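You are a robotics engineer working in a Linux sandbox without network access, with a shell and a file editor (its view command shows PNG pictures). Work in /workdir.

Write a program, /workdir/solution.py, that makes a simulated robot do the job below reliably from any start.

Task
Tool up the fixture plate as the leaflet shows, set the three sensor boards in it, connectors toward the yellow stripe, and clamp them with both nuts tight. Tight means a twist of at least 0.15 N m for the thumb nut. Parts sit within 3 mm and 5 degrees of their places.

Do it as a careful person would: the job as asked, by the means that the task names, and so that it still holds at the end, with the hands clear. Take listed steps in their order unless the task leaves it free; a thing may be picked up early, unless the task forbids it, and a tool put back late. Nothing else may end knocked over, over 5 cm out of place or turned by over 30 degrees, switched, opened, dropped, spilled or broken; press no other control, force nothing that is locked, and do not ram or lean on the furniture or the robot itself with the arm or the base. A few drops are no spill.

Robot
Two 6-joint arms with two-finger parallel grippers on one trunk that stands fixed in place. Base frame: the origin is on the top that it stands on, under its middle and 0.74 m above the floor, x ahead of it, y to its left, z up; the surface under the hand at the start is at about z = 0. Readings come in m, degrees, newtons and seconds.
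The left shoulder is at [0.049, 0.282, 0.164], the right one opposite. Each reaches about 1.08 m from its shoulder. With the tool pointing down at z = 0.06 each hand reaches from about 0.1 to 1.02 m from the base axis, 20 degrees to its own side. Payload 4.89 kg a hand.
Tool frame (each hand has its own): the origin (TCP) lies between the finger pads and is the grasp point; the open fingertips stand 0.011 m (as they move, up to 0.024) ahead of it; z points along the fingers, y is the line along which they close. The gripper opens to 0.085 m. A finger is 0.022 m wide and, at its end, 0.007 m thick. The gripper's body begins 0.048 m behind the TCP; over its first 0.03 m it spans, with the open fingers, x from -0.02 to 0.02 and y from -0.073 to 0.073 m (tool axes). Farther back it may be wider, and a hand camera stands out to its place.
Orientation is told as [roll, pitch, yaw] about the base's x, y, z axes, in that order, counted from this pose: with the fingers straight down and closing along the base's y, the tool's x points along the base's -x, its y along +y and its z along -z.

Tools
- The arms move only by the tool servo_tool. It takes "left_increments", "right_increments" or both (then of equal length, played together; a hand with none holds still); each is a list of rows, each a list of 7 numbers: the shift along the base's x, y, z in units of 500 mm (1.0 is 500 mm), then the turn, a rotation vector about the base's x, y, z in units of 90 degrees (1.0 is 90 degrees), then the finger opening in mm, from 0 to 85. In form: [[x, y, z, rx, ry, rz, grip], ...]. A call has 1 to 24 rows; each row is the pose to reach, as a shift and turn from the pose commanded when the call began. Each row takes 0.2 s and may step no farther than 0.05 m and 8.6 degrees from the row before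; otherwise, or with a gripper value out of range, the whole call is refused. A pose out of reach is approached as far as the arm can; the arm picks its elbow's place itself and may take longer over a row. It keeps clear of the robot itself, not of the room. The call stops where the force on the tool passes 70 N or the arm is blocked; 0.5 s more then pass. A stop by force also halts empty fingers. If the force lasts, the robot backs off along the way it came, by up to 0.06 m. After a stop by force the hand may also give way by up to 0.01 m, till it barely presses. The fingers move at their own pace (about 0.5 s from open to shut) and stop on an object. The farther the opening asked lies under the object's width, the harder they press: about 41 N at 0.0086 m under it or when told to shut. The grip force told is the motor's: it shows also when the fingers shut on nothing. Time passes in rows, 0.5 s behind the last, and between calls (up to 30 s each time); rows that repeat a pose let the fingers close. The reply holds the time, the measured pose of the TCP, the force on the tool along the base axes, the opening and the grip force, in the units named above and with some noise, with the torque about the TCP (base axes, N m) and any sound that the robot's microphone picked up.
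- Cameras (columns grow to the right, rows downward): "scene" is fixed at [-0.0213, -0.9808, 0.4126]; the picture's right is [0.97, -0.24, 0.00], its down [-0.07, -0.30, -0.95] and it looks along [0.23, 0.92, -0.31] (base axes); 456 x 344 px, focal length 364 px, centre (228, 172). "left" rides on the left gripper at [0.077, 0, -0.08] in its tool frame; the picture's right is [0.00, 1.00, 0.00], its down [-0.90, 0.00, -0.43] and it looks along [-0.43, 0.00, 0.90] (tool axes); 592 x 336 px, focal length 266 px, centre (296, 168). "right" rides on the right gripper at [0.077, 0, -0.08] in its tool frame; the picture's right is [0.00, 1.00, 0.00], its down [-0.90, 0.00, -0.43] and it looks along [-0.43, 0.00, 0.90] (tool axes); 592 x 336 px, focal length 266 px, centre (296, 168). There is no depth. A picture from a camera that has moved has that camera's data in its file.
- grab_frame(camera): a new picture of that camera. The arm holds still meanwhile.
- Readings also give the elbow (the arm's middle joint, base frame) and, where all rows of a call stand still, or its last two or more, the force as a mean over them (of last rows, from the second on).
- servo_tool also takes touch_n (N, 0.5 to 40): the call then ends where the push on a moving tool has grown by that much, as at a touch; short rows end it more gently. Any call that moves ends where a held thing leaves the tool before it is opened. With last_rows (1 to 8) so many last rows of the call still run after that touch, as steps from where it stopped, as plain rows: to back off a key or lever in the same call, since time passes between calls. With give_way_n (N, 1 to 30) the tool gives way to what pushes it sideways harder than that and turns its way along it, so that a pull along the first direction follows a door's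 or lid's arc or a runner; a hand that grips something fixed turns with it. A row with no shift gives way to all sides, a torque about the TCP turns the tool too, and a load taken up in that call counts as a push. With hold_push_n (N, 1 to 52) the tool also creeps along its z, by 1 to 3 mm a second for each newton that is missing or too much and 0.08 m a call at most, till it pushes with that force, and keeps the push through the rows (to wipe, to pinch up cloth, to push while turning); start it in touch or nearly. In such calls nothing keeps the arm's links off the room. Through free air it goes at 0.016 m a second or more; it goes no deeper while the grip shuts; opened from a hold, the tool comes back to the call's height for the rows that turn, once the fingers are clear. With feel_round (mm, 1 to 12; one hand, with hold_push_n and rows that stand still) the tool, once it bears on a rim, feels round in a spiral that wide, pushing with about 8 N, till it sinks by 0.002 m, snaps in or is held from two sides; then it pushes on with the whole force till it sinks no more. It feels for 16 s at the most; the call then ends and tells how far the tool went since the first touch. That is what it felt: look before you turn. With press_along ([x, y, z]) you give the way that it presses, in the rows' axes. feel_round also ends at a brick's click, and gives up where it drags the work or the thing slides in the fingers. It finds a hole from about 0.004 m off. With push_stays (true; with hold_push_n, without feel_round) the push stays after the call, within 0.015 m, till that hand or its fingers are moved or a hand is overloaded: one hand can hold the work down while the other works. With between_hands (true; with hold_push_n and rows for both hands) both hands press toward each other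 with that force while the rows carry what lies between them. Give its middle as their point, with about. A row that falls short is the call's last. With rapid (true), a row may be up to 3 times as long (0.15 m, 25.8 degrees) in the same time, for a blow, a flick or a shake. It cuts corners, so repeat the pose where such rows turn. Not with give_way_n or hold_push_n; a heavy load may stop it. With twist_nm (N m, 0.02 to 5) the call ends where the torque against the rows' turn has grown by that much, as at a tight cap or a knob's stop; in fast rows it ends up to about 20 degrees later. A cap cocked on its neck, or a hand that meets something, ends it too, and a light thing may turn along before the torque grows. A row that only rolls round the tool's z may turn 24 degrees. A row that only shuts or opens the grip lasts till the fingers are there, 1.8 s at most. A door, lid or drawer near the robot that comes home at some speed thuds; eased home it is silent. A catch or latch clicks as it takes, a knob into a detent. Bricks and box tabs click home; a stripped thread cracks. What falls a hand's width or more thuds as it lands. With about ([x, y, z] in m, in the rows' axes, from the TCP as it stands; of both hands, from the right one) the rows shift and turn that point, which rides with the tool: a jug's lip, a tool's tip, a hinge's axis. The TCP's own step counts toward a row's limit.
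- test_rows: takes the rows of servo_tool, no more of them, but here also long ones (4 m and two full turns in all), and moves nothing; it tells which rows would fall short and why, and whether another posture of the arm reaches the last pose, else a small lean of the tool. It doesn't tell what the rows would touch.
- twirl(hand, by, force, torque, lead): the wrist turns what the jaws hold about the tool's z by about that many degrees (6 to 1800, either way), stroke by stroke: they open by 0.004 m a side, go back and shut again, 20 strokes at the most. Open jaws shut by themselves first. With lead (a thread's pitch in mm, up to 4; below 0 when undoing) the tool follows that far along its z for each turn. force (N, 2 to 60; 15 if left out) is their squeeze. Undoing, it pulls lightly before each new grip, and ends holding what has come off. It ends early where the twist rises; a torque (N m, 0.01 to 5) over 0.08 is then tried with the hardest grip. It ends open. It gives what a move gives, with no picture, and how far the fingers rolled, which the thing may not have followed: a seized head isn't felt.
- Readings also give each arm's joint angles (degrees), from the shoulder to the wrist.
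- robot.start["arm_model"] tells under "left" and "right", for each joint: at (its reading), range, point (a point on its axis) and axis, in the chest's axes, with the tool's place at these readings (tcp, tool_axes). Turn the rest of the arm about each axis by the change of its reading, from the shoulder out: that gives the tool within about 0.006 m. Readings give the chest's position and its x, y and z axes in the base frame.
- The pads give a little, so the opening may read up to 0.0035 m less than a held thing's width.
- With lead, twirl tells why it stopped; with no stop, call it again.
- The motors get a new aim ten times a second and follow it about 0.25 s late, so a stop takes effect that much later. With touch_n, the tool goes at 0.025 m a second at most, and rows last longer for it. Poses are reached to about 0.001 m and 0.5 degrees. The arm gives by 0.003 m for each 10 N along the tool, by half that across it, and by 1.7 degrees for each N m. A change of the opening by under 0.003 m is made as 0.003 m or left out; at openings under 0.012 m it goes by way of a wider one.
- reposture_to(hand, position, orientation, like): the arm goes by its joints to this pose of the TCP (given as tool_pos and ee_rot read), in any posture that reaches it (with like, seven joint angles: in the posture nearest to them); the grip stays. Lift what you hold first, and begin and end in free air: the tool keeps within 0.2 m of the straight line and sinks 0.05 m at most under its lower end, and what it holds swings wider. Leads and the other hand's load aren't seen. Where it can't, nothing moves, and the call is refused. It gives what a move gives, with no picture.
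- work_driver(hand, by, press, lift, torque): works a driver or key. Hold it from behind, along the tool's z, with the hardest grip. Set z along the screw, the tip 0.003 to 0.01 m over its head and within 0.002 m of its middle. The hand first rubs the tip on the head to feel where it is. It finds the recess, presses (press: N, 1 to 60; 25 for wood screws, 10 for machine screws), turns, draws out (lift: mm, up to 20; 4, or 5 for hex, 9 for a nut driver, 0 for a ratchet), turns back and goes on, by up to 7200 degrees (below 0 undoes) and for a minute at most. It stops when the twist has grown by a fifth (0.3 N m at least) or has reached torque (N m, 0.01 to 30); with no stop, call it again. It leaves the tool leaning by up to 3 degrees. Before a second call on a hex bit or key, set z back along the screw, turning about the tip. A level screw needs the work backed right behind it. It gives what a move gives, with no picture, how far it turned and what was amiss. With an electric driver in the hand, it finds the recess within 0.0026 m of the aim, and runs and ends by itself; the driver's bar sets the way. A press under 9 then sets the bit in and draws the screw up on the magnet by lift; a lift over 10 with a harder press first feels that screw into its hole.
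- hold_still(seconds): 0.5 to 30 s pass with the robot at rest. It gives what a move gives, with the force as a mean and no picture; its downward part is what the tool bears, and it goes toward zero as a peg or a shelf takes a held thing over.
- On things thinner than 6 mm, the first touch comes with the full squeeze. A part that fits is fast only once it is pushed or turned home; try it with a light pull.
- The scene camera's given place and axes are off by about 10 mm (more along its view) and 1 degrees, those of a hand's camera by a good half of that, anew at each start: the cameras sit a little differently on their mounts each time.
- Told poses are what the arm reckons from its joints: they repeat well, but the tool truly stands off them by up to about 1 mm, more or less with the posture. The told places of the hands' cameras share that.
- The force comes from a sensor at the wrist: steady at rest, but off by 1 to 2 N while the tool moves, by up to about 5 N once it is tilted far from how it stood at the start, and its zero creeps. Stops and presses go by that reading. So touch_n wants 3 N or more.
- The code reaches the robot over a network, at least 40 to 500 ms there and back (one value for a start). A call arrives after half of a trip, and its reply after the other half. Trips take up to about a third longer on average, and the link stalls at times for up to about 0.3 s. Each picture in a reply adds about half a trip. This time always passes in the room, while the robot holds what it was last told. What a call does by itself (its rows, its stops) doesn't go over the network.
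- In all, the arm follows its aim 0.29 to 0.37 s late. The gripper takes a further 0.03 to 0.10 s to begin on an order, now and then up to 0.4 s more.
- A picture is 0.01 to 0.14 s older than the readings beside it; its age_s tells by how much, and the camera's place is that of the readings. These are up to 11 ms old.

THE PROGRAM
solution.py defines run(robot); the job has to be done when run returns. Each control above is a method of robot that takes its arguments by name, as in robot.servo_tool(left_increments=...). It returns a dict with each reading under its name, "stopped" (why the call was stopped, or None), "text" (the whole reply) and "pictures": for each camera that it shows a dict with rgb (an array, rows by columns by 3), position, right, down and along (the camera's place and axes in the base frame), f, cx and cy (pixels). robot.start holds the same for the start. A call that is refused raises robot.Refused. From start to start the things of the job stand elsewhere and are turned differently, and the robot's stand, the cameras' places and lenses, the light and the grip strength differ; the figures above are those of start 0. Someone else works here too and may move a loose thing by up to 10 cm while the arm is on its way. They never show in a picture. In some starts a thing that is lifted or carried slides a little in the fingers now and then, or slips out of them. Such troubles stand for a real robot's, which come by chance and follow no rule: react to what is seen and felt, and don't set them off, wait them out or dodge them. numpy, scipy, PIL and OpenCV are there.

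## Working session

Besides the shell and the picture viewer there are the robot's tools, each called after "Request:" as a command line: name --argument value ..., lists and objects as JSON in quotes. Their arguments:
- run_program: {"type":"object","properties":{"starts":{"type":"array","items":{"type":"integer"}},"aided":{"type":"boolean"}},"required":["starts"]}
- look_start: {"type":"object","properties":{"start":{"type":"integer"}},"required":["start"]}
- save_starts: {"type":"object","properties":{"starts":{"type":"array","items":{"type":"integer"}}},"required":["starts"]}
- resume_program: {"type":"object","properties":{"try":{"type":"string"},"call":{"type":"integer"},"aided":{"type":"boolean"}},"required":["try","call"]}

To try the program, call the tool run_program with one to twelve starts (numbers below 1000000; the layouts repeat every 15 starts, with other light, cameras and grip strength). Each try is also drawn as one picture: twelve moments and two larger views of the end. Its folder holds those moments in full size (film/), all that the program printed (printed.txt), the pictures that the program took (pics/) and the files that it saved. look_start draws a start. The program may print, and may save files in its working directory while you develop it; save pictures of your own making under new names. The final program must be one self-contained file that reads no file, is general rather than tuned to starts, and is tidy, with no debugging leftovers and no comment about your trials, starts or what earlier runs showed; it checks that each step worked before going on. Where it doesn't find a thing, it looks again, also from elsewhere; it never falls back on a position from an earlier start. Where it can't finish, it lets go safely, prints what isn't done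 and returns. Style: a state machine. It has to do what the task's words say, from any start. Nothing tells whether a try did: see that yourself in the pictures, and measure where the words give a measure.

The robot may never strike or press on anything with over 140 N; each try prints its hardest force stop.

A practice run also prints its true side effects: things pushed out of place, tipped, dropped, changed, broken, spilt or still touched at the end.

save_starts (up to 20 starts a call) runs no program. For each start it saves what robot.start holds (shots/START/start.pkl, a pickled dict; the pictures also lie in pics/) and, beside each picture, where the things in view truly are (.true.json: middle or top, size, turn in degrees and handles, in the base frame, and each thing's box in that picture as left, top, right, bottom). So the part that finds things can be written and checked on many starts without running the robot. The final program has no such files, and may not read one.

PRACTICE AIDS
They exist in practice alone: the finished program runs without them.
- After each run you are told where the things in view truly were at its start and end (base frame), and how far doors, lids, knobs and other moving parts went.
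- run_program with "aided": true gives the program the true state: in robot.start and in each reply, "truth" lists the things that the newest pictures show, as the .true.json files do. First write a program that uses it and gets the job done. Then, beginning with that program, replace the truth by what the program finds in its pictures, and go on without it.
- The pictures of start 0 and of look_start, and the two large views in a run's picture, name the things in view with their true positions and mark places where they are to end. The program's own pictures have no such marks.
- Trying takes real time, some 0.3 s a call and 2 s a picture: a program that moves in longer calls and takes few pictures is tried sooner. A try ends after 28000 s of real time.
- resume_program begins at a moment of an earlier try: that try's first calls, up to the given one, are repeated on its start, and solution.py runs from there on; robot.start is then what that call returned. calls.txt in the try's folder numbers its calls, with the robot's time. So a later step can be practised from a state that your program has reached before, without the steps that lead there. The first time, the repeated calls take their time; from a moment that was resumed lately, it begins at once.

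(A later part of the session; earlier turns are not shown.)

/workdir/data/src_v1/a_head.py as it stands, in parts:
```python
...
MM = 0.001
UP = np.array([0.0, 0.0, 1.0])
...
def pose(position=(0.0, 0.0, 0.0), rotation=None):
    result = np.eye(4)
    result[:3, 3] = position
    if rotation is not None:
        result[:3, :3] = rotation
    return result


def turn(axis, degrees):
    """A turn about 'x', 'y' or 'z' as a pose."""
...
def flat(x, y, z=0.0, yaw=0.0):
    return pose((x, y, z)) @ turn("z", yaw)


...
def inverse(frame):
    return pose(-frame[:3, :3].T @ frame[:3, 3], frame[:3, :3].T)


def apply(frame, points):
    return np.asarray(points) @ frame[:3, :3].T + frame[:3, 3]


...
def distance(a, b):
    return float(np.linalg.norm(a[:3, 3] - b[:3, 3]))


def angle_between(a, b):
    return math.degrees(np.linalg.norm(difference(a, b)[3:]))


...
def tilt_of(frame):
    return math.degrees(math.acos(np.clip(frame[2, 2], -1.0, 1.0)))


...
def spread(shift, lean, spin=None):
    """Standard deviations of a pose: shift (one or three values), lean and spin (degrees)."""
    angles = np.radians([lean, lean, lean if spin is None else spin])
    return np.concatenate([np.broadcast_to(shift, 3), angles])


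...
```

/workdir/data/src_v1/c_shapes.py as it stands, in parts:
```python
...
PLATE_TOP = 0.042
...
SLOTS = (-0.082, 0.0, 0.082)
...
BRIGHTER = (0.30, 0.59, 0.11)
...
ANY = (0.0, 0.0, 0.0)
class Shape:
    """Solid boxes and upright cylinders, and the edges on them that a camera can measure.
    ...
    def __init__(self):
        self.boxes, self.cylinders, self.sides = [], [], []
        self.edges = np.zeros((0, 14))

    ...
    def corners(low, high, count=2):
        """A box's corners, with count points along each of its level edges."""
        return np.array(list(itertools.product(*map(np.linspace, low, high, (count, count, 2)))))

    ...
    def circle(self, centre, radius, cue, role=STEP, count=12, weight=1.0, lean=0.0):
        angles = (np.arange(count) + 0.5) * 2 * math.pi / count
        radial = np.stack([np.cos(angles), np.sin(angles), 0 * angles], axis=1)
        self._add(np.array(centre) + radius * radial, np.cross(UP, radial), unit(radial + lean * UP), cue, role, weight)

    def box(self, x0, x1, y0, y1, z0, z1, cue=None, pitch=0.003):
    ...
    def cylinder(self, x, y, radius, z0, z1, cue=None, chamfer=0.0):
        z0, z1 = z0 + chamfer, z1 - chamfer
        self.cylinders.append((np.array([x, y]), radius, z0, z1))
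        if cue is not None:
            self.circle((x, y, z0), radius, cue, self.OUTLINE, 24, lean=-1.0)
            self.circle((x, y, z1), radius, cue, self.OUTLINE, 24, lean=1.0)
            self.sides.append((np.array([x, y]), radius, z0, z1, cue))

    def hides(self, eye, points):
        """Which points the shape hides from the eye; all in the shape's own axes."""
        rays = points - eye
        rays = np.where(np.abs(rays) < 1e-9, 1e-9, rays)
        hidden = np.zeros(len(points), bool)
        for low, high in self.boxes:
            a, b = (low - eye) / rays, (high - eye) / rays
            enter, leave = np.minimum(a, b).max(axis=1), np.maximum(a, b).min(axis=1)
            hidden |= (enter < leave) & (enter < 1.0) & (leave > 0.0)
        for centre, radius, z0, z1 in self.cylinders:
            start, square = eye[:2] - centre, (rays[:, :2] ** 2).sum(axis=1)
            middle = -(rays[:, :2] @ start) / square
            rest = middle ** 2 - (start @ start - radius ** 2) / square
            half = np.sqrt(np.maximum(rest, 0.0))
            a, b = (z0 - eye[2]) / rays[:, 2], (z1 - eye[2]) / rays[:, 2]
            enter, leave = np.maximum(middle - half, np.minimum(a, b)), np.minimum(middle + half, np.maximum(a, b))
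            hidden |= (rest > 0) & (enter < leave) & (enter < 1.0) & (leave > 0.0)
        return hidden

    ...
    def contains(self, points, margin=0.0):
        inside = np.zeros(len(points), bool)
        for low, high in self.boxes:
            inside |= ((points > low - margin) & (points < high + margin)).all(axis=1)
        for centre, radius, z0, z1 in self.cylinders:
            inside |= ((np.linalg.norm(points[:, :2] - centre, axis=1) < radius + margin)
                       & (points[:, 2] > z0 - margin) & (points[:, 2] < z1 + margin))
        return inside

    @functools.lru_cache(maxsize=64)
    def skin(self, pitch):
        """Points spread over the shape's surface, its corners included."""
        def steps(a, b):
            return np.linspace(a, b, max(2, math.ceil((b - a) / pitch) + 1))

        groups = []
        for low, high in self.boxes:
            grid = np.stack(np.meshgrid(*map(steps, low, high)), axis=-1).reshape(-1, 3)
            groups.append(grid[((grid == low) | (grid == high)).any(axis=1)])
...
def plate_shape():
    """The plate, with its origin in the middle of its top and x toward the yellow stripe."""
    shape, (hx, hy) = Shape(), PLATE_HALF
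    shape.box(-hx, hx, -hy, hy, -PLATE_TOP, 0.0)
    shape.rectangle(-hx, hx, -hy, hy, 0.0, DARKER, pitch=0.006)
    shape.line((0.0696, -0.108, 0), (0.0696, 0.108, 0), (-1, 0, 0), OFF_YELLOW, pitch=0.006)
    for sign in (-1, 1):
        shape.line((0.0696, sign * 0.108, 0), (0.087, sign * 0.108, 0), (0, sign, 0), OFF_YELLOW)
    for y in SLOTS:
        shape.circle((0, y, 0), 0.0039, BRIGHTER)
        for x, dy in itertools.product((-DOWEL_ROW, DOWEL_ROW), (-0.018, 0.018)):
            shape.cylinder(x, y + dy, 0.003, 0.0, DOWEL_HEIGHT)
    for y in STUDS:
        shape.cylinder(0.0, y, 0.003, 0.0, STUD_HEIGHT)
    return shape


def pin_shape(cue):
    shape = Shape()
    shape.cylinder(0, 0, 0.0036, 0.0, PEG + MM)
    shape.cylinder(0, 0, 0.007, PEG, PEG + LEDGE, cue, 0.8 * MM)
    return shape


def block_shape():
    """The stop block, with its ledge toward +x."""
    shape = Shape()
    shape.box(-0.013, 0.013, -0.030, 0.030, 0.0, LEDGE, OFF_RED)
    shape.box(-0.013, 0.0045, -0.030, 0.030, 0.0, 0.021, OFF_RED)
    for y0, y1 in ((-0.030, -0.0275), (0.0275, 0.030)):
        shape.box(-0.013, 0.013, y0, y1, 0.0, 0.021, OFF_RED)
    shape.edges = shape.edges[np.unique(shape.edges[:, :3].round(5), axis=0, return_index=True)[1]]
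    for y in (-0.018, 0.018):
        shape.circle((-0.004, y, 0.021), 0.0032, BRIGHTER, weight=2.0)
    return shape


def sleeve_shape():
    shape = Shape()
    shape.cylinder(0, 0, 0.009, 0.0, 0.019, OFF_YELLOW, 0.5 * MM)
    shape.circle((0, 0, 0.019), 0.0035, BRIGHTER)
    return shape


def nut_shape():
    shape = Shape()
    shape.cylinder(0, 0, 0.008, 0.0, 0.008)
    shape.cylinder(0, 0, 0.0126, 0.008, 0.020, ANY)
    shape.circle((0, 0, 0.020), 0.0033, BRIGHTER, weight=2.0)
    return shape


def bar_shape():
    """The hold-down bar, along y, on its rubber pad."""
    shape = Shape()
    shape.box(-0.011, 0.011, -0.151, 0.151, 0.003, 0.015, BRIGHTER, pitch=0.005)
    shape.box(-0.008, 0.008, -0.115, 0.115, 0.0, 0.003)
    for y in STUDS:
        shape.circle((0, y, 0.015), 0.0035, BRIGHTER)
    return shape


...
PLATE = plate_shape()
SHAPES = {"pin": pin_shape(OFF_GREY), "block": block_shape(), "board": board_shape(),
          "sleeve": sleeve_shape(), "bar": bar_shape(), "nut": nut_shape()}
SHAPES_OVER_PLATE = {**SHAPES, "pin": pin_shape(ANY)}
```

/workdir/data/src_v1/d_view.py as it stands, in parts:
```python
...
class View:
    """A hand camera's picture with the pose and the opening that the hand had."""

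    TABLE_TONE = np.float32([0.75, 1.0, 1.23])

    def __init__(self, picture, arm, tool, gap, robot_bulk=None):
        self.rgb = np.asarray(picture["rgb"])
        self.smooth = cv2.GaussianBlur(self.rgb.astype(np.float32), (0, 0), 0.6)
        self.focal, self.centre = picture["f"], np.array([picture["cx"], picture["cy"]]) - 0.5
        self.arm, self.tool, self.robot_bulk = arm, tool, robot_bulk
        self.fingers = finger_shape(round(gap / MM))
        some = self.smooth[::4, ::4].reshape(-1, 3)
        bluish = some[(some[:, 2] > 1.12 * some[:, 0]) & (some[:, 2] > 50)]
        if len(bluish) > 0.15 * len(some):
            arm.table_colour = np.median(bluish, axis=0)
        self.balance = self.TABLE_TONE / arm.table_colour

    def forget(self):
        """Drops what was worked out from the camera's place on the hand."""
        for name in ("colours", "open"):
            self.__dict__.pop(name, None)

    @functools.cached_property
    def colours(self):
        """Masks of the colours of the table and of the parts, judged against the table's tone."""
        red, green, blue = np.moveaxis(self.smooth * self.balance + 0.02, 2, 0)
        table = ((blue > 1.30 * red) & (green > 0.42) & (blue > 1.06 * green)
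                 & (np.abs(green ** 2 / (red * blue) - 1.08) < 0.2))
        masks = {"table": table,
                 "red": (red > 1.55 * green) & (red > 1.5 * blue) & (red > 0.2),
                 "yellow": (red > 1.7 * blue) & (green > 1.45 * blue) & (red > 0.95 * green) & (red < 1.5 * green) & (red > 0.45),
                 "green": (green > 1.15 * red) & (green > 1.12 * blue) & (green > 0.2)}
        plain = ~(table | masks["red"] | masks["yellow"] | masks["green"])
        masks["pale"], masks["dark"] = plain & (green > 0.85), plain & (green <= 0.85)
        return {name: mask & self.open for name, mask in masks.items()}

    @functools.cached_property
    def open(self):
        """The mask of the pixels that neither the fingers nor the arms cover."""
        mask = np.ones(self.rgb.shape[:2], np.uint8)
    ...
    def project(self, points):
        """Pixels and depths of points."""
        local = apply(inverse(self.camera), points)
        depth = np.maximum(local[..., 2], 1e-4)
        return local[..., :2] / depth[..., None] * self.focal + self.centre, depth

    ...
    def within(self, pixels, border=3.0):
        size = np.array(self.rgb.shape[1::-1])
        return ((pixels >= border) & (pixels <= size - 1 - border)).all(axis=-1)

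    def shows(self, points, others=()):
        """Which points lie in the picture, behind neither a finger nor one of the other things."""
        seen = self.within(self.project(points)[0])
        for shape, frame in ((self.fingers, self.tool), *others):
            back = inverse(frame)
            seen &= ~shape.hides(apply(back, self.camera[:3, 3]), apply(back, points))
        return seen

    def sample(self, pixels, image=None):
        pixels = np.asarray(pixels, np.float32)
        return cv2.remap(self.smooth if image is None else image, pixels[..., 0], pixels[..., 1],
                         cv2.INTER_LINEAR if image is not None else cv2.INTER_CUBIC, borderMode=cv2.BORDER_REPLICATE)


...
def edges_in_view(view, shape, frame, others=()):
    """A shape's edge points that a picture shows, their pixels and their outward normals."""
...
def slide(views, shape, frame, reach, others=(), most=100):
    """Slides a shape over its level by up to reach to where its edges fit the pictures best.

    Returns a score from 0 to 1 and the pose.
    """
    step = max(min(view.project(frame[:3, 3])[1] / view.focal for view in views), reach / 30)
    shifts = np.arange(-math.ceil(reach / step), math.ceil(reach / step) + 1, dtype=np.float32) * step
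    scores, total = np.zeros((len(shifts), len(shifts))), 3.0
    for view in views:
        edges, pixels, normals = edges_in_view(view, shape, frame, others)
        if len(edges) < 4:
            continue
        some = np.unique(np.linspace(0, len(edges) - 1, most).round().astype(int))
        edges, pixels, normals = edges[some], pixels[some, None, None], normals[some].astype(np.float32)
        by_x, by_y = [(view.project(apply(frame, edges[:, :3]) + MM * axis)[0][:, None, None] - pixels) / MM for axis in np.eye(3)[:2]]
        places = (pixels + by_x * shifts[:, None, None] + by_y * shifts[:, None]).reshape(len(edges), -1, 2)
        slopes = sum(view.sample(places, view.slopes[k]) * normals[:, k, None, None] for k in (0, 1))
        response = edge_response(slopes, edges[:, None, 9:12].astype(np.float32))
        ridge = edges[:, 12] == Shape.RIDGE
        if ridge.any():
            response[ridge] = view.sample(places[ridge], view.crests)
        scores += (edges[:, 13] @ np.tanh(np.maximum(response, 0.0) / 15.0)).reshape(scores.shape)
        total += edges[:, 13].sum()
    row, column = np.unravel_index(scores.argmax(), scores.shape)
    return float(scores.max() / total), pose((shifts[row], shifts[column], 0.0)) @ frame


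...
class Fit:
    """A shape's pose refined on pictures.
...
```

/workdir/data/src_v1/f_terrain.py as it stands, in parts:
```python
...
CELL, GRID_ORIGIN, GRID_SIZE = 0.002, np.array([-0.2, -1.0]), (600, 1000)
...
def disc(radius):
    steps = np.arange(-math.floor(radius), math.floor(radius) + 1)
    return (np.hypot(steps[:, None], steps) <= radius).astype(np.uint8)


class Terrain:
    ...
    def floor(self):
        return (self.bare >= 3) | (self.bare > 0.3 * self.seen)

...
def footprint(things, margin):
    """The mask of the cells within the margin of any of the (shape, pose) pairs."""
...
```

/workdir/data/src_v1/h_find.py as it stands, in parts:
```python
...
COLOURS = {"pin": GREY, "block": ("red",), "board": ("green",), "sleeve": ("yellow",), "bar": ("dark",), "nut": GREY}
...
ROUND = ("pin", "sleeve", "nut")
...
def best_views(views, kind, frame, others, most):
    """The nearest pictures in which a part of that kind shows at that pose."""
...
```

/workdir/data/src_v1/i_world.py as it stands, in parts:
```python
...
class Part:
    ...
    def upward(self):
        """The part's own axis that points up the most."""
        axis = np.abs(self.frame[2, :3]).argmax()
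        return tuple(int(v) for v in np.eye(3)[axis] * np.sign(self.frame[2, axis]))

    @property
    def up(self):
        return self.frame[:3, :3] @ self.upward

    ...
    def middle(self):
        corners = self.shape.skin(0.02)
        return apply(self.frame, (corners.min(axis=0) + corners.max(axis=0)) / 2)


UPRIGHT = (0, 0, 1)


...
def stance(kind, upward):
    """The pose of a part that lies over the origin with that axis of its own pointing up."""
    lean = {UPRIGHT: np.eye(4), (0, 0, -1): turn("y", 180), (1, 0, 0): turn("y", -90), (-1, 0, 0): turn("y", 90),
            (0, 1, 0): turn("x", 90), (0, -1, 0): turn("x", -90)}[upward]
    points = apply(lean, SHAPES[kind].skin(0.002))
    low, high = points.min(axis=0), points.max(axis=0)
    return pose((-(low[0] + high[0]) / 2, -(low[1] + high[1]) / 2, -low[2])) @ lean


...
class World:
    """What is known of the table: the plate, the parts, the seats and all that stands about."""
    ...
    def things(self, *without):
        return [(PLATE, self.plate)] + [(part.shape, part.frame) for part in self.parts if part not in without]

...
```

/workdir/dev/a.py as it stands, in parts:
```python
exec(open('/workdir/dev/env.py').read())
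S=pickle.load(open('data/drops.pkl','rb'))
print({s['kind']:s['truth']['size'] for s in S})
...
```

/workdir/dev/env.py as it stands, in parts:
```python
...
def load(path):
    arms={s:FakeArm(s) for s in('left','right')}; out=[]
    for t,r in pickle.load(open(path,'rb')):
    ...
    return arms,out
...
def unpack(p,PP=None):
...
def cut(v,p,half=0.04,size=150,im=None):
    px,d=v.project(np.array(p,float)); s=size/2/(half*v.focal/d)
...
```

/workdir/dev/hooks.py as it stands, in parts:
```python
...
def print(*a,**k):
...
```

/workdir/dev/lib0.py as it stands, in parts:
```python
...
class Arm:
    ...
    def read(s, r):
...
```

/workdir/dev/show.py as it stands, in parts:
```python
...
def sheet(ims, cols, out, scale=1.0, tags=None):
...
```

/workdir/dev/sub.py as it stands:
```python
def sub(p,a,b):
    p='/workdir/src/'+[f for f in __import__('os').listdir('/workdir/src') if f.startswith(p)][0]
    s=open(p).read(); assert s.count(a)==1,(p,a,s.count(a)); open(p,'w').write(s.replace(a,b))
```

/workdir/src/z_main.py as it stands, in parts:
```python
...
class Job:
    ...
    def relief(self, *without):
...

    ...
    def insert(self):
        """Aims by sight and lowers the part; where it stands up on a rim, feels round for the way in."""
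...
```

View /workdir/dev/a.png

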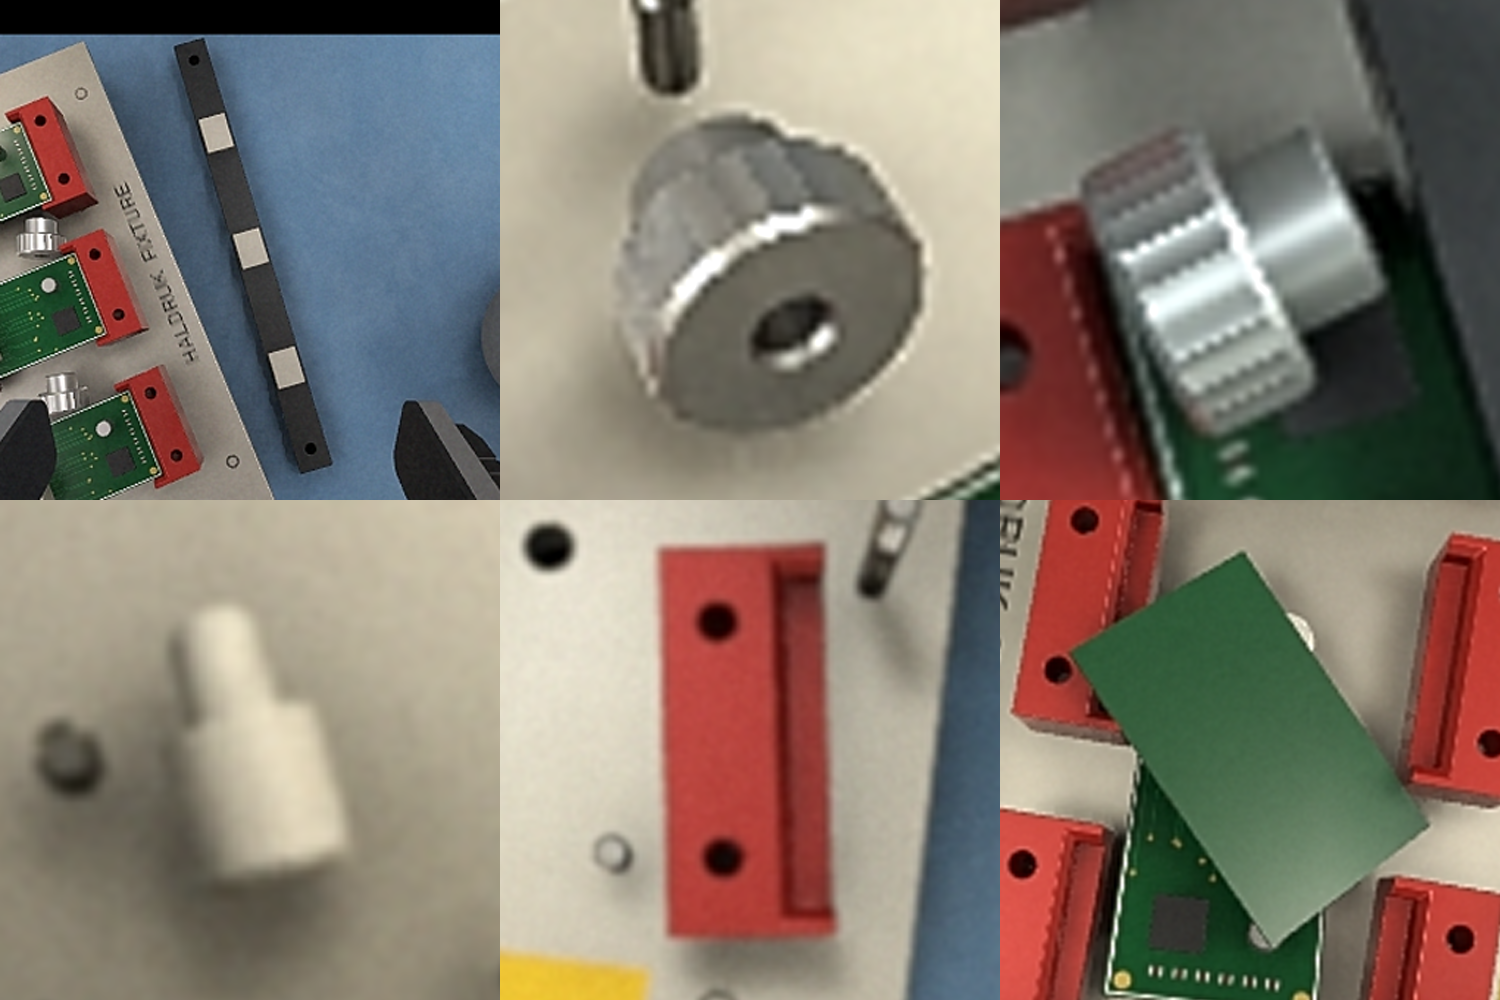

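```bash
cd /workdir && git mv 2>/dev/null; mv src/k_see.py src/l_see.py; python3 - <<'E'
import sys; sys.path.insert(0,'dev')
from sub import sub
sub('c_','self.boxes, self.cylinders, self.sides = [], [], []','self.boxes, self.cylinders, self.sides, self.holes = [], [], [], []')
sub('c_','''    def hides(self, eye, points):''','''    def hole(self, x, y, radius, z0, z1, weight=1.0):
        self.holes.append((x, y, radius, z0, z1))
        self.circle((x, y, z1), radius, BRIGHTER, weight=weight)

    def sketch(self):
        """The same solids with every crease as an edge, to be found in any stance on any background."""
        result = Shape()
        for low, high in self.boxes:
            result.box(*np.column_stack([low, high]).ravel(), ANY, max(0.0025, (high - low).max() / 50))
        for centre, radius, z0, z1 in self.cylinders:
            result.cylinder(*centre, radius, z0, z1, ANY)
        edges = result.edges[np.unique(result.edges[:, :3].round(5), axis=0, return_index=True)[1]]
        around = edges[:, 6:9], np.cross(edges[:, 3:6], edges[:, 6:9])
        quarters = sum(self.contains(edges[:, :3] + sign * 0.4 * MM * way).astype(int) for way in around for sign in (-1, 1))
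        result.edges = edges[quarters % 2 == 1]
        result.edges[:, 12] = self.STEP
        for x, y, radius, *ends in self.holes:
            for z in ends:
                result.circle((x, y, z), radius, BRIGHTER)
        return result

    def hides(self, eye, points):''')
sub('c_',"shape.circle((-0.004, y, 0.021), 0.0032, BRIGHTER, weight=2.0)","shape.hole(-0.004, y, 0.0032, 0.0, 0.021, weight=2.0)")
sub('c_',"shape.circle((0, 0, 0.019), 0.0035, BRIGHTER)","shape.hole(0, 0, 0.0035, 0.0, 0.019)")
sub('c_',"shape.circle((0, 0, 0.020), 0.0033, BRIGHTER, weight=2.0)","shape.hole(0, 0, 0.0033, 0.0, 0.020, weight=2.0)")
sub('c_',"shape.circle((0, y, 0.015), 0.0035, BRIGHTER)","shape.hole(0, y, 0.0035, 0.003, 0.015)")
sub('c_',"    shape.box(-0.008, 0.008, -0.115, 0.115, 0.0, 0.003)\n","    for y in SLOTS:\n        shape.box(-0.009, 0.009, y - 0.012, y + 0.012, 0.0, 0.003)\n")
sub('c_',"on its rubber pad.","on its three pads.")
sub('c_','''SHAPES_OVER_PLATE = {**SHAPES, "pin": pin_shape(ANY)}
''','''SHAPES_OVER_PLATE = {**SHAPES, "pin": pin_shape(ANY)}
SKETCHES = {kind: shape.sketch() for kind, shape in SHAPES.items()}
''')
sub('d_','''    @functools.cached_property
    def slopes(self):
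        return [cv2.Sobel(self.smooth, cv2.CV_32F, 1 - k, k, ksize=3) / 8 for k in (0, 1)]
''','''    @functools.lru_cache(maxsize=6)
    def slopes(self):
        return [cv2.Sobel(self.smooth, cv2.CV_32F, 1 - k, k, ksize=3) / 8 for k in (0, 1)]

    @functools.lru_cache(maxsize=12)
    def grain(self, blur):
        """The direction of the edge at each pixel as the cosine and sine of twice its angle, 0 where there is none."""
        x, y = self.slopes()
        cosine, sine, power = (cv2.GaussianBlur(product.mean(axis=2), (0, 0), blur) for product in (x * x - y * y, 2 * x * y, x * x + y * y))
        return np.dstack([cosine, sine]) * (self.open / (power + self.FAINT ** 2))[..., None]
''')
sub('d_','view.slopes[k]','view.slopes()[k]')
sub('d_','''    TABLE_TONE = np.float32([0.75, 1.0, 1.23])
''','''    TABLE_TONE = np.float32([0.75, 1.0, 1.23])
    FAINT = 4.0
''')
sub('i_','''        """The part's own axis that points up the most."""
        axis = np.abs(self.frame[2, :3]).argmax()
        return tuple(int(v) for v in np.eye(3)[axis] * np.sign(self.frame[2, axis]))
''','''        """The stance that the part is nearest to."""
        return max(STANCES[self.kind], key=lambda upward: self.frame[2, :3] @ upward)
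''')
sub('i_','''        corners = self.shape.skin(0.02)
        return apply(self.frame, (corners.min(axis=0) + corners.max(axis=0)) / 2)


UPRIGHT = (0, 0, 1)
''','''        return apply(self.frame, self.shape.middle)


# The ways in which a part can lie, each as the direction in its own axes that points up.
UPRIGHT, INVERTED, ON_BACK, ON_FRONT, LEANING = (0, 0, 1), (0, 0, -1), (1, 0, 0), (-1, 0, 0), (0.848, 0, 0.530)
STANCES = {"pin": (UPRIGHT, INVERTED, ON_BACK), "block": (UPRIGHT, INVERTED, ON_BACK, ON_FRONT, (0, 1, 0), (0, -1, 0)),
           "board": (UPRIGHT, INVERTED), "sleeve": (UPRIGHT, ON_BACK), "bar": (UPRIGHT, INVERTED, ON_BACK),
           "nut": (UPRIGHT, INVERTED, ON_BACK, LEANING)}
''')
sub('i_','''    lean = {UPRIGHT: np.eye(4), (0, 0, -1): turn("y", 180), (1, 0, 0): turn("y", -90), (-1, 0, 0): turn("y", 90),
            (0, 1, 0): turn("x", 90), (0, -1, 0): turn("x", -90)}[upward]
    points = apply(lean, SHAPES[kind].skin(0.002))
    low, high = points.min(axis=0), points.max(axis=0)
    return pose((-(low[0] + high[0]) / 2, -(low[1] + high[1]) / 2, -low[2])) @ lean
''','''    lean = turn("x", 90 * upward[1]) @ turn("y", -math.degrees(math.atan2(upward[0], upward[2])))
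    x, y, _ = apply(lean, SHAPES[kind].middle)
    return pose((-x, -y, -apply(lean, SHAPES[kind].skin(0.002))[:, 2].min())) @ lean
''')
sub('c_','''    @functools.lru_cache(maxsize=64)
    def skin(''','''    @functools.cached_property
    def middle(self):
        return (self.skin(0.002).min(axis=0) + self.skin(0.002).max(axis=0)) / 2

    @functools.cached_property
    def radius(self):
        return np.linalg.norm(self.skin(0.002) - self.middle, axis=1).max()

    @functools.lru_cache(maxsize=256)
    def skin(''')
E
cat > src/k_locate.py <<'E'


# --------------------------------------------------------------------------------------
# Finding a part in any stance, on the table or on other things
# --------------------------------------------------------------------------------------

CHANCE = 0.25
TILE = 0.07

Sighting = collections.namedtuple("Sighting", "evidence agreement frame")


def agreement(view, shape, frame, shifts, blur, others=(), most=1000):
    """For each shift of a shape: the mean agreement, up to 1, of its edges with the picture's grain.

    Also returns how many edge points are in sight.
    """
    edges, _, normals = edges_in_view(view, shape, frame, others)
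    if not len(edges):
        return np.zeros(len(shifts)), 0
    some = np.unique(np.linspace(0, len(edges) - 1, min(most, len(edges))).round().astype(int))
    back, (x, y) = inverse(view.camera), np.float32(normals[some].T)
    local = np.float32(apply(back @ frame, edges[some, :3]))[:, None] + np.float32(shifts @ back[:3, :3].T)
    grain = view.sample(local[..., :2] * (np.float32(view.focal) / local[..., 2:]) + np.float32(view.centre), view.grain(blur))
    return ((x * x - y * y) @ grain[..., 0] + (2 * x * y) @ grain[..., 1]) / len(some), len(edges)


def judged(views, shape, frame, others):
    """A pose with the evidence for it: each edge point counts by how much better than chance it agrees."""
    means, counts = zip(*(agreement(view, shape, frame, np.zeros((1, 3)), 0.5, others) for view in views))
    total, count = float(np.dot(counts, means)[0]), sum(counts)
    return Sighting((total - CHANCE * count) / len(views), total / max(count, 1), frame)


def resting_places(world, kind, views, area, without):
    """Points (x, y and the height of a part's underside) in an area where that part's colour shows."""
    shape, heights = SHAPES[kind], world.relief(*without).heights
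    tops = np.minimum(cv2.dilate(heights, disc(min(shape.radius, 0.04) / CELL)), 0.085)
    on_plate = footprint([(PLATE, world.plate)], 0.0)
    places = []
    for level in np.concatenate([np.arange(0.0, 0.039, 0.0045), np.arange(PLATE_TOP, 0.085, 0.0035)]):
        cells = np.argwhere(area & (level < tops + 0.002) & (on_plate if level >= PLATE_TOP else ~on_plate))
        places.append(np.column_stack([GRID_ORIGIN + CELL * cells, np.full(len(cells), level)]))
    places = np.vstack(places)
    middles, hits, seen = places + shape.middle[2] * UP, np.zeros(len(places)), np.zeros(len(places))
    for view in views:
        pixels = view.project(middles)[0]
        shown = np.flatnonzero(view.within(pixels))
        columns, rows = pixels[shown].round().astype(int).T
        mask = np.any([view.colours[name] for name in COLOURS[kind]], axis=0).astype(np.uint8)
        hits[shown] += cv2.morphologyEx(mask, cv2.MORPH_CLOSE, disc(6))[rows, columns]
        seen[shown] += view.open[rows, columns]
    keep = hits > (0.3 if kind == "board" else 0.6) * seen
    for other, frame in world.things(*without)[1:]:
        keep &= ~other.contains(apply(inverse(frame), middles))
    return places[keep]


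def guesses(kind, views, places, count):
    """The poses, among all stances and yaws at the places, whose edges agree best with the pictures."""
    shape, found = SKETCHES[kind], []
    tiles = np.unique(np.floor((places - places.min(axis=0)) / TILE), axis=0, return_inverse=True)[1].ravel()
    for tile in range(tiles.max() + 1):
        spots = places[tiles == tile]
        centre = spots.mean(axis=0)
        near = best_views(views, kind, pose(centre), (), 4)
        for upward in STANCES[kind] if near else ():
            span = 1 if kind in ROUND and upward[0] == 0 else 180 if kind in ("bar", "sleeve") else 360
            for yaw in np.arange(0, span, min(15.0, math.degrees(0.0035 / shape.radius))):
                frame = flat(*centre, yaw) @ stance(kind, upward)
                results = [agreement(view, shape, frame, spots - centre, 1.0, most=40) for view in near]
                scores = sum((means - CHANCE) * shown for means, shown in results) / (len(near) + 0.5)
                found.append((scores.max(), upward, pose(spots[scores.argmax()] - centre) @ frame))
    kept = []
    for _, upward, frame in sorted(found, key=lambda entry: -entry[0]):
        if len(kept) < count and not any(upward == same and distance(frame, other) < 0.008 and angle_between(frame, other) < 35
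                                         for same, other in kept):
            kept.append((upward, frame))
    return [frame for _, frame in kept]


def refined(kind, views, guess, others):
    """The best sighting that fits from a guess, and from that guess tipped a little, lead to."""
    shape = SKETCHES[kind]
    pivot = pose(apply(guess, shape.middle))
    views = best_views(views, kind, guess, others, 5) or views[:1]
    fit = Fit(shape, guess, views, spread(0.004, 10.0), (4, 3, 2, 1.5), others, pivot=pivot)
    return judged(views, shape, fit.frame, others)


def buried(kind, frame, others):
    """Whether a part in that pose would reach into the table or into one of the other things."""
    points = apply(frame, SHAPES[kind].skin(0.004))
    return np.any([points[:, 2] < -0.002] + [shape.contains(apply(inverse(place), points), -0.002) for shape, place in others], axis=0).mean() > 0.04


def locate(world, kind, views, area, without=()):
    """The best sighting of a part of that kind in an area, beside the known things, or None."""
    others, places = world.things(*without), resting_places(world, kind, views, area, without)
    sightings = [refined(kind, views, guess, others) for guess in guesses(kind, views, places, 14)] if len(places) else []
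    return sorted((s for s in sightings if not buried(kind, s.frame, others)), key=lambda s: -s.evidence)
E
cat > dev/loc.py <<'E'
"""loc.py wide|close [sample numbers]: tests locate on the drop samples"""
exec(open('/workdir/dev/env.py').read())
S=pickle.load(open('data/drops.pkl','rb')); mode=sys.argv[1]; ims=[]; tags=[]; rng=np.random.default_rng(0)
def world_for(s):
    w=World(s['plate']); w.parts=[Part(k,f) for k,f,_ in s['parts']]; w.scenery=s['scenery'].astype(np.float32); return w
def outline(v,kind,T,half,size=150,others=()):
    c=apply(T,SHAPES[kind].middle); im=cut(v,c,half,size); px,d=v.project(c); k=size/2/(half*v.focal/d)
    for p in edges_in_view(v,SKETCHES[kind],T,others)[1]: cv2.circle(im,((p-px)*k+size/2).round().astype(int).tolist(),0,(255,0,255),-1)
    return im
for i in [int(a) for a in sys.argv[2:]] or range(len(S)):
    s=S[i]; w=world_for(s); kind=s['kind']; c=np.array(s['truth']['centre']); V=[unpack(p) for p in s[mode]]; t=time.time()
    area=footprint([(SHAPES['pin'],pose(s['at']))],0.22) if mode=='wide' else footprint([(SHAPES['pin'],pose(c+rng.normal(0,0.004,3)))],0.012)
    for e in s['extra']:
        if mode=='wide' and np.linalg.norm(e-c)>0.04: area&=~footprint([(SHAPES['pin'],pose(e))],0.02)
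    R=locate(w,kind,V,area)
    def d(r): return '%.0f/%.2f e%.1f t%.0f'%(r.evidence,r.agreement,np.linalg.norm(apply(r.frame,SHAPES[kind].middle)-c)*1000,tilt_of(r.frame))
    rest=[r for r in R[1:] if np.linalg.norm(apply(r.frame,SHAPES[kind].middle)-apply(R[0].frame,SHAPES[kind].middle))>0.003 or np.degrees(np.arccos(np.clip(r.frame[:3,2]@R[0].frame[:3,2],-1,1)))>15 or (kind not in ROUND and angle_between(r.frame,R[0].frame)>15)]
    print(i,kind,'t%d'%s['truth']['tilt'],'%.0fs'%(time.time()-t),'|',d(R[0]) if R else None,'| next',d(rest[0]) if rest else None,flush=True)
    if R: ims.append(outline(V[0],kind,R[0].frame,{'board':0.06,'bar':0.17,'block':0.045}.get(kind,0.025))); tags.append(i)
sheet(ims,9,'dev/%s.png'%mode,1.0,tags)
E
(python3 dev/loc.py close > /tmp/a.txt 2>&1 &  timeout 550 python3 dev/loc.py wide > /tmp/b.txt 2>&1; wait); cat /tmp/a.txt /tmp/b.txt
```

```text
0 pin t90 2s | 14/0.48 e1.0 t85 | next 3/0.29 e8.3 t177
1 nut t3 2s | 21/0.74 e1.8 t6 | next 12/0.39 e3.6 t169
2 nut t180 2s | 5/0.32 e1.9 t59 | next 5/0.32 e7.6 t59
3 sleeve t0 1s | 28/0.87 e0.6 t1 | next 13/0.50 e3.2 t90
4 block t180 6s | 66/0.85 e0.7 t178 | next 52/0.67 e1.6 t6
5 block t0 6s | 97/0.90 e1.2 t1 | next 75/0.91 e1.6 t179
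6 block t0 4s | 98/0.89 e0.5 t0 | next 80/0.90 e0.7 t178
7 board t9 4s | 5/0.29 e23.9 t171 | next 5/0.29 e23.9 t171
8 board t12 5s | 117/0.85 e2.2 t9 | next 10/0.30 e9.6 t8
9 board t164 5s | 67/0.78 e0.3 t165 | next 67/0.78 e0.3 t165
10 nut t58 2s | 20/0.54 e1.7 t59 | next 7/0.36 e4.8 t51
11 sleeve t0 1s | 29/0.87 e1.5 t0 | next 14/0.51 e2.0 t89
12 sleeve t0 1s | 31/0.94 e1.1 t0 | next 19/0.61 e2.7 t89
13 sleeve t0 1s | 30/0.90 e0.7 t0 | next 14/0.51 e3.2 t90
14 nut t90 2s | 11/0.42 e8.0 t95 | next 7/0.34 e9.5 t92
15 nut t90 2s | 11/0.41 e8.5 t92 | next 10/0.40 e0.7 t92
16 bar t180 5s | 75/0.51 e23.7 t179 | next 11/0.29 e8.7 t178
17 nut t95 2s | 22/0.59 e0.9 t95 | next 6/0.33 e6.3 t92
18 nut t58 2s | 12/0.42 e1.3 t59 | next 3/0.29 e3.9 t58
19 pin t90 2s | 19/0.59 e0.9 t85 | next 7/0.37 e10.5 t91
20 pin t90 2s | 11/0.44 e0.5 t89 | next 7/0.35 e7.7 t172
21 block t0 5s | 87/0.88 e1.5 t1 | next 73/0.89 e1.5 t179
22 nut t3 2s | 14/0.43 e6.7 t175 | next 9/0.38 e3.0 t57
23 board t0 4s | -3/0.22 e22.7 t170 | next -3/0.23 e18.2 t3
24 block t0 3s | 97/0.87 e1.0 t1 | next 86/0.89 e1.0 t179
0 pin t90 9s | 9/0.42 e2.0 t89 | next 3/0.30 e163.4 t86
1 nut t3 23s | 21/0.53 e212.4 t60 | next 21/0.75 e0.5 t0
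2 nut t180 20s | 23/0.68 e213.0 t67 | next 22/0.54 e214.9 t58
3 sleeve t0 2s | 28/0.89 e1.3 t2 | next 16/0.56 e1.6 t88
4 block t180 20s | 68/0.78 e0.8 t176 | next 55/0.71 e212.7 t2
5 block t0 19s | None | next None
6 block t0 27s | 87/0.86 e0.5 t2 | next 72/0.87 e0.4 t178
7 board t9 11s | 55/0.49 e214.8 t6 | next 53/0.49 e213.1 t9
8 board t12 14s | 108/0.88 e3.2 t10 | next 41/0.48 e3.4 t5
9 board t164 16s | 46/0.68 e1.0 t165 | next 46/0.68 e1.1 t165
10 nut t58 19s | 26/0.72 e190.4 t84 | next 25/0.71 e196.4 t82
11 sleeve t0 2s | 29/0.90 e0.4 t1 | next 15/0.54 e2.8 t86
12 sleeve t0 2s | 31/0.94 e1.9 t3 | next 22/0.65 e2.9 t90
13 sleeve t0 2s | 30/0.94 e0.8 t0 | next 18/0.59 e3.3 t89
14 nut t90 24s | 21/0.51 e272.4 t60 | next 21/0.51 e279.6 t62
15 nut t90 24s | 23/0.55 e252.5 t58 | next 22/0.52 e260.7 t62
16 bar t180 88s | 119/0.65 e23.9 t172 | next 118/0.64 e24.2 t172
17 nut t95 22s | 27/0.66 e76.9 t85 | next 23/0.63 e109.6 t84
18 nut t58 20s | 25/0.69 e274.5 t90 | next 21/0.52 e282.1 t65
19 pin t90 7s | 21/0.59 e166.4 t169 | next 15/0.45 e66.1 t170
20 pin t90 7s | 14/0.45 e14.3 t172 | next 12/0.48 e1.2 t87
21 block t0 20s | 83/0.81 e2.3 t1 | next 73/0.75 e128.6 t4
22 nut t3 16s | 28/0.86 e84.9 t6 | next 27/0.59 e206.6 t60
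23 board t0 9s | 109/0.86 e0.7 t5 | next 33/0.53 e125.5 t1
24 block t0 29s | 90/0.86 e1.6 t2 | next 74/0.89 e1.6 t178
```

```bash
cd /workdir && ls -la . src dev && wc -l src/*.py
```

```text
.:
total 152
drwxr-xr-x 10 agent agent   4096 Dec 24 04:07 .
drwxr-xr-x 22 root  root    4096 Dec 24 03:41 ..
drwxr-xr-x  2 agent agent   4096 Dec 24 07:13 __pycache__
drwxr-xr-x  3 agent agent   4096 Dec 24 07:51 data
drwxr-xr-x  2 agent agent   4096 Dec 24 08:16 dev
drwxr-xr-x  2 agent agent   4096 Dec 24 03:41 pics
drwxr-xr-x 67 agent agent   4096 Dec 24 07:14 runs
drwxr-xr-x 17 agent agent   4096 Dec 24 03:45 shots
-rw-r--r--  1 agent agent 107202 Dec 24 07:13 solution.py
drwxr-xr-x  2 agent agent   4096 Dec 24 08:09 src
drwxr-xr-x  3 agent agent   4096 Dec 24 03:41 start0

dev:
total 12980
drwxr-xr-x  2 agent agent    4096 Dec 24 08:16 .
drwxr-xr-x 10 agent agent    4096 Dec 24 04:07 ..
-rw-r--r--  1 agent agent 1177233 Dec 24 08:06 a.png
-rw-r--r--  1 agent agent     467 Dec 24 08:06 a.py
-rw-r--r--  1 agent agent  299301 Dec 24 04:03 b.png
-rw-r--r--  1 agent agent    1662 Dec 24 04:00 ba0.py
-rw-r--r--  1 agent agent    3460 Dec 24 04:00 ba1.py
-rwxr-xr-x  1 agent agent     310 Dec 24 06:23 build.sh
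-rw-r--r--  1 agent agent  741374 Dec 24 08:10 close.png
-rw-r--r--  1 agent agent    6159 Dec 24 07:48 env.py
-rw-r--r--  1 agent agent    5548 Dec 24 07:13 exp_drop.py
-rw-r--r--  1 agent agent    1747 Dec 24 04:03 geo.py
-rw-r--r--  1 agent agent    3408 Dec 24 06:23 hooks.py
-rw-r--r--  1 agent agent     521 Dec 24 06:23 inj_aim.py
-rw-r--r--  1 agent agent    1795 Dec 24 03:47 lib0.py
-rw-r--r--  1 agent agent    1863 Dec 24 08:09 loc.py
-rw-r--r--  1 agent agent 4056113 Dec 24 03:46 m0.png
-rw-r--r--  1 agent agent 2471429 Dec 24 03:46 m1.png
-rw-r--r--  1 agent agent 3761011 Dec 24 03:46 m2.png
-rw-r--r--  1 agent agent     980 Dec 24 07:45 mk_samples.py
-rw-r--r--  1 agent agent    1388 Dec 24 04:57 mock.py
-rw-r--r--  1 agent agent    1170 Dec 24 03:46 mont.py
-rw-r--r--  1 agent agent     841 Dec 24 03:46 mont2.py
-rw-r--r--  1 agent agent    1090 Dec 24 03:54 ortho.py
-rw-r--r--  1 agent agent    2650 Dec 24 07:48 p.py
-rw-r--r--  1 agent agent     599 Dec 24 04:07 rec.py
-rw-r--r--  1 agent agent    1111 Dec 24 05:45 rerun.py
-rw-r--r--  1 agent agent     978 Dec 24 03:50 show.py
-rw-r--r--  1 agent agent     209 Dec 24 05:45 sub.py
-rw-r--r--  1 agent agent    1094 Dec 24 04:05 t1.py
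-rw-r--r--  1 agent agent    1344 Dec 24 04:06 t2.py
-rw-r--r--  1 agent agent     520 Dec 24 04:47 t3.py
-rw-r--r--  1 agent agent    1731 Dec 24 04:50 t4.py
-rw-r--r--  1 agent agent     683 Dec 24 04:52 t5.py
-rw-r--r--  1 agent agent     531 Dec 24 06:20 times.py
-rw-r--r--  1 agent agent     809 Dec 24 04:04 tk.py
-rw-r--r--  1 agent agent  592732 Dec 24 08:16 wide.png
-rw-r--r--  1 agent agent    1883 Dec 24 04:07 x1.py
-rw-r--r--  1 agent agent    3520 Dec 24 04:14 x2.py
-rw-r--r--  1 agent agent    4290 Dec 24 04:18 x3.py
-rw-r--r--  1 agent agent    5422 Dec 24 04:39 x4.py
-rw-r--r--  1 agent agent    5842 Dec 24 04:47 x5.py
-rw-r--r--  1 agent agent    2676 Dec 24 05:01 x6.py
-rw-r--r--  1 agent agent    4574 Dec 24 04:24 xc.py

src:
total 136
drwxr-xr-x  2 agent agent  4096 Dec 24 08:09 .
drwxr-xr-x 10 agent agent  4096 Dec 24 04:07 ..
-rw-r--r--  1 agent agent  3047 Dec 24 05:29 a_head.py
-rw-r--r--  1 agent agent  5449 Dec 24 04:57 b_kin.py
-rw-r--r--  1 agent agent 13512 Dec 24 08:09 c_shapes.py
-rw-r--r--  1 agent agent 15062 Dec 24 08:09 d_view.py
-rw-r--r--  1 agent agent  5252 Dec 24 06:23 e_arm.py
-rw-r--r--  1 agent agent  5371 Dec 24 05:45 f_terrain.py
-rw-r--r--  1 agent agent  6555 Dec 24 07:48 g_route.py
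-rw-r--r--  1 agent agent  7322 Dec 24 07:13 h_find.py
-rw-r--r--  1 agent agent  7582 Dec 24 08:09 i_world.py
-rw-r--r--  1 agent agent 10004 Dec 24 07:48 j_plan.py
-rw-r--r--  1 agent agent  5741 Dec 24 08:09 k_locate.py
-rw-r--r--  1 agent agent  3568 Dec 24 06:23 l_see.py
-rw-r--r--  1 agent agent 18605 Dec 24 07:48 z_main.py
   105 src/a_head.py
    96 src/b_kin.py
   296 src/c_shapes.py
   274 src/d_view.py
   103 src/e_arm.py
   114 src/f_terrain.py
   127 src/g_route.py
   136 src/h_find.py
   154 src/i_world.py
   180 src/j_plan.py
   101 src/k_locate.py
    61 src/l_see.py
   393 src/z_main.py
  2140 total
```

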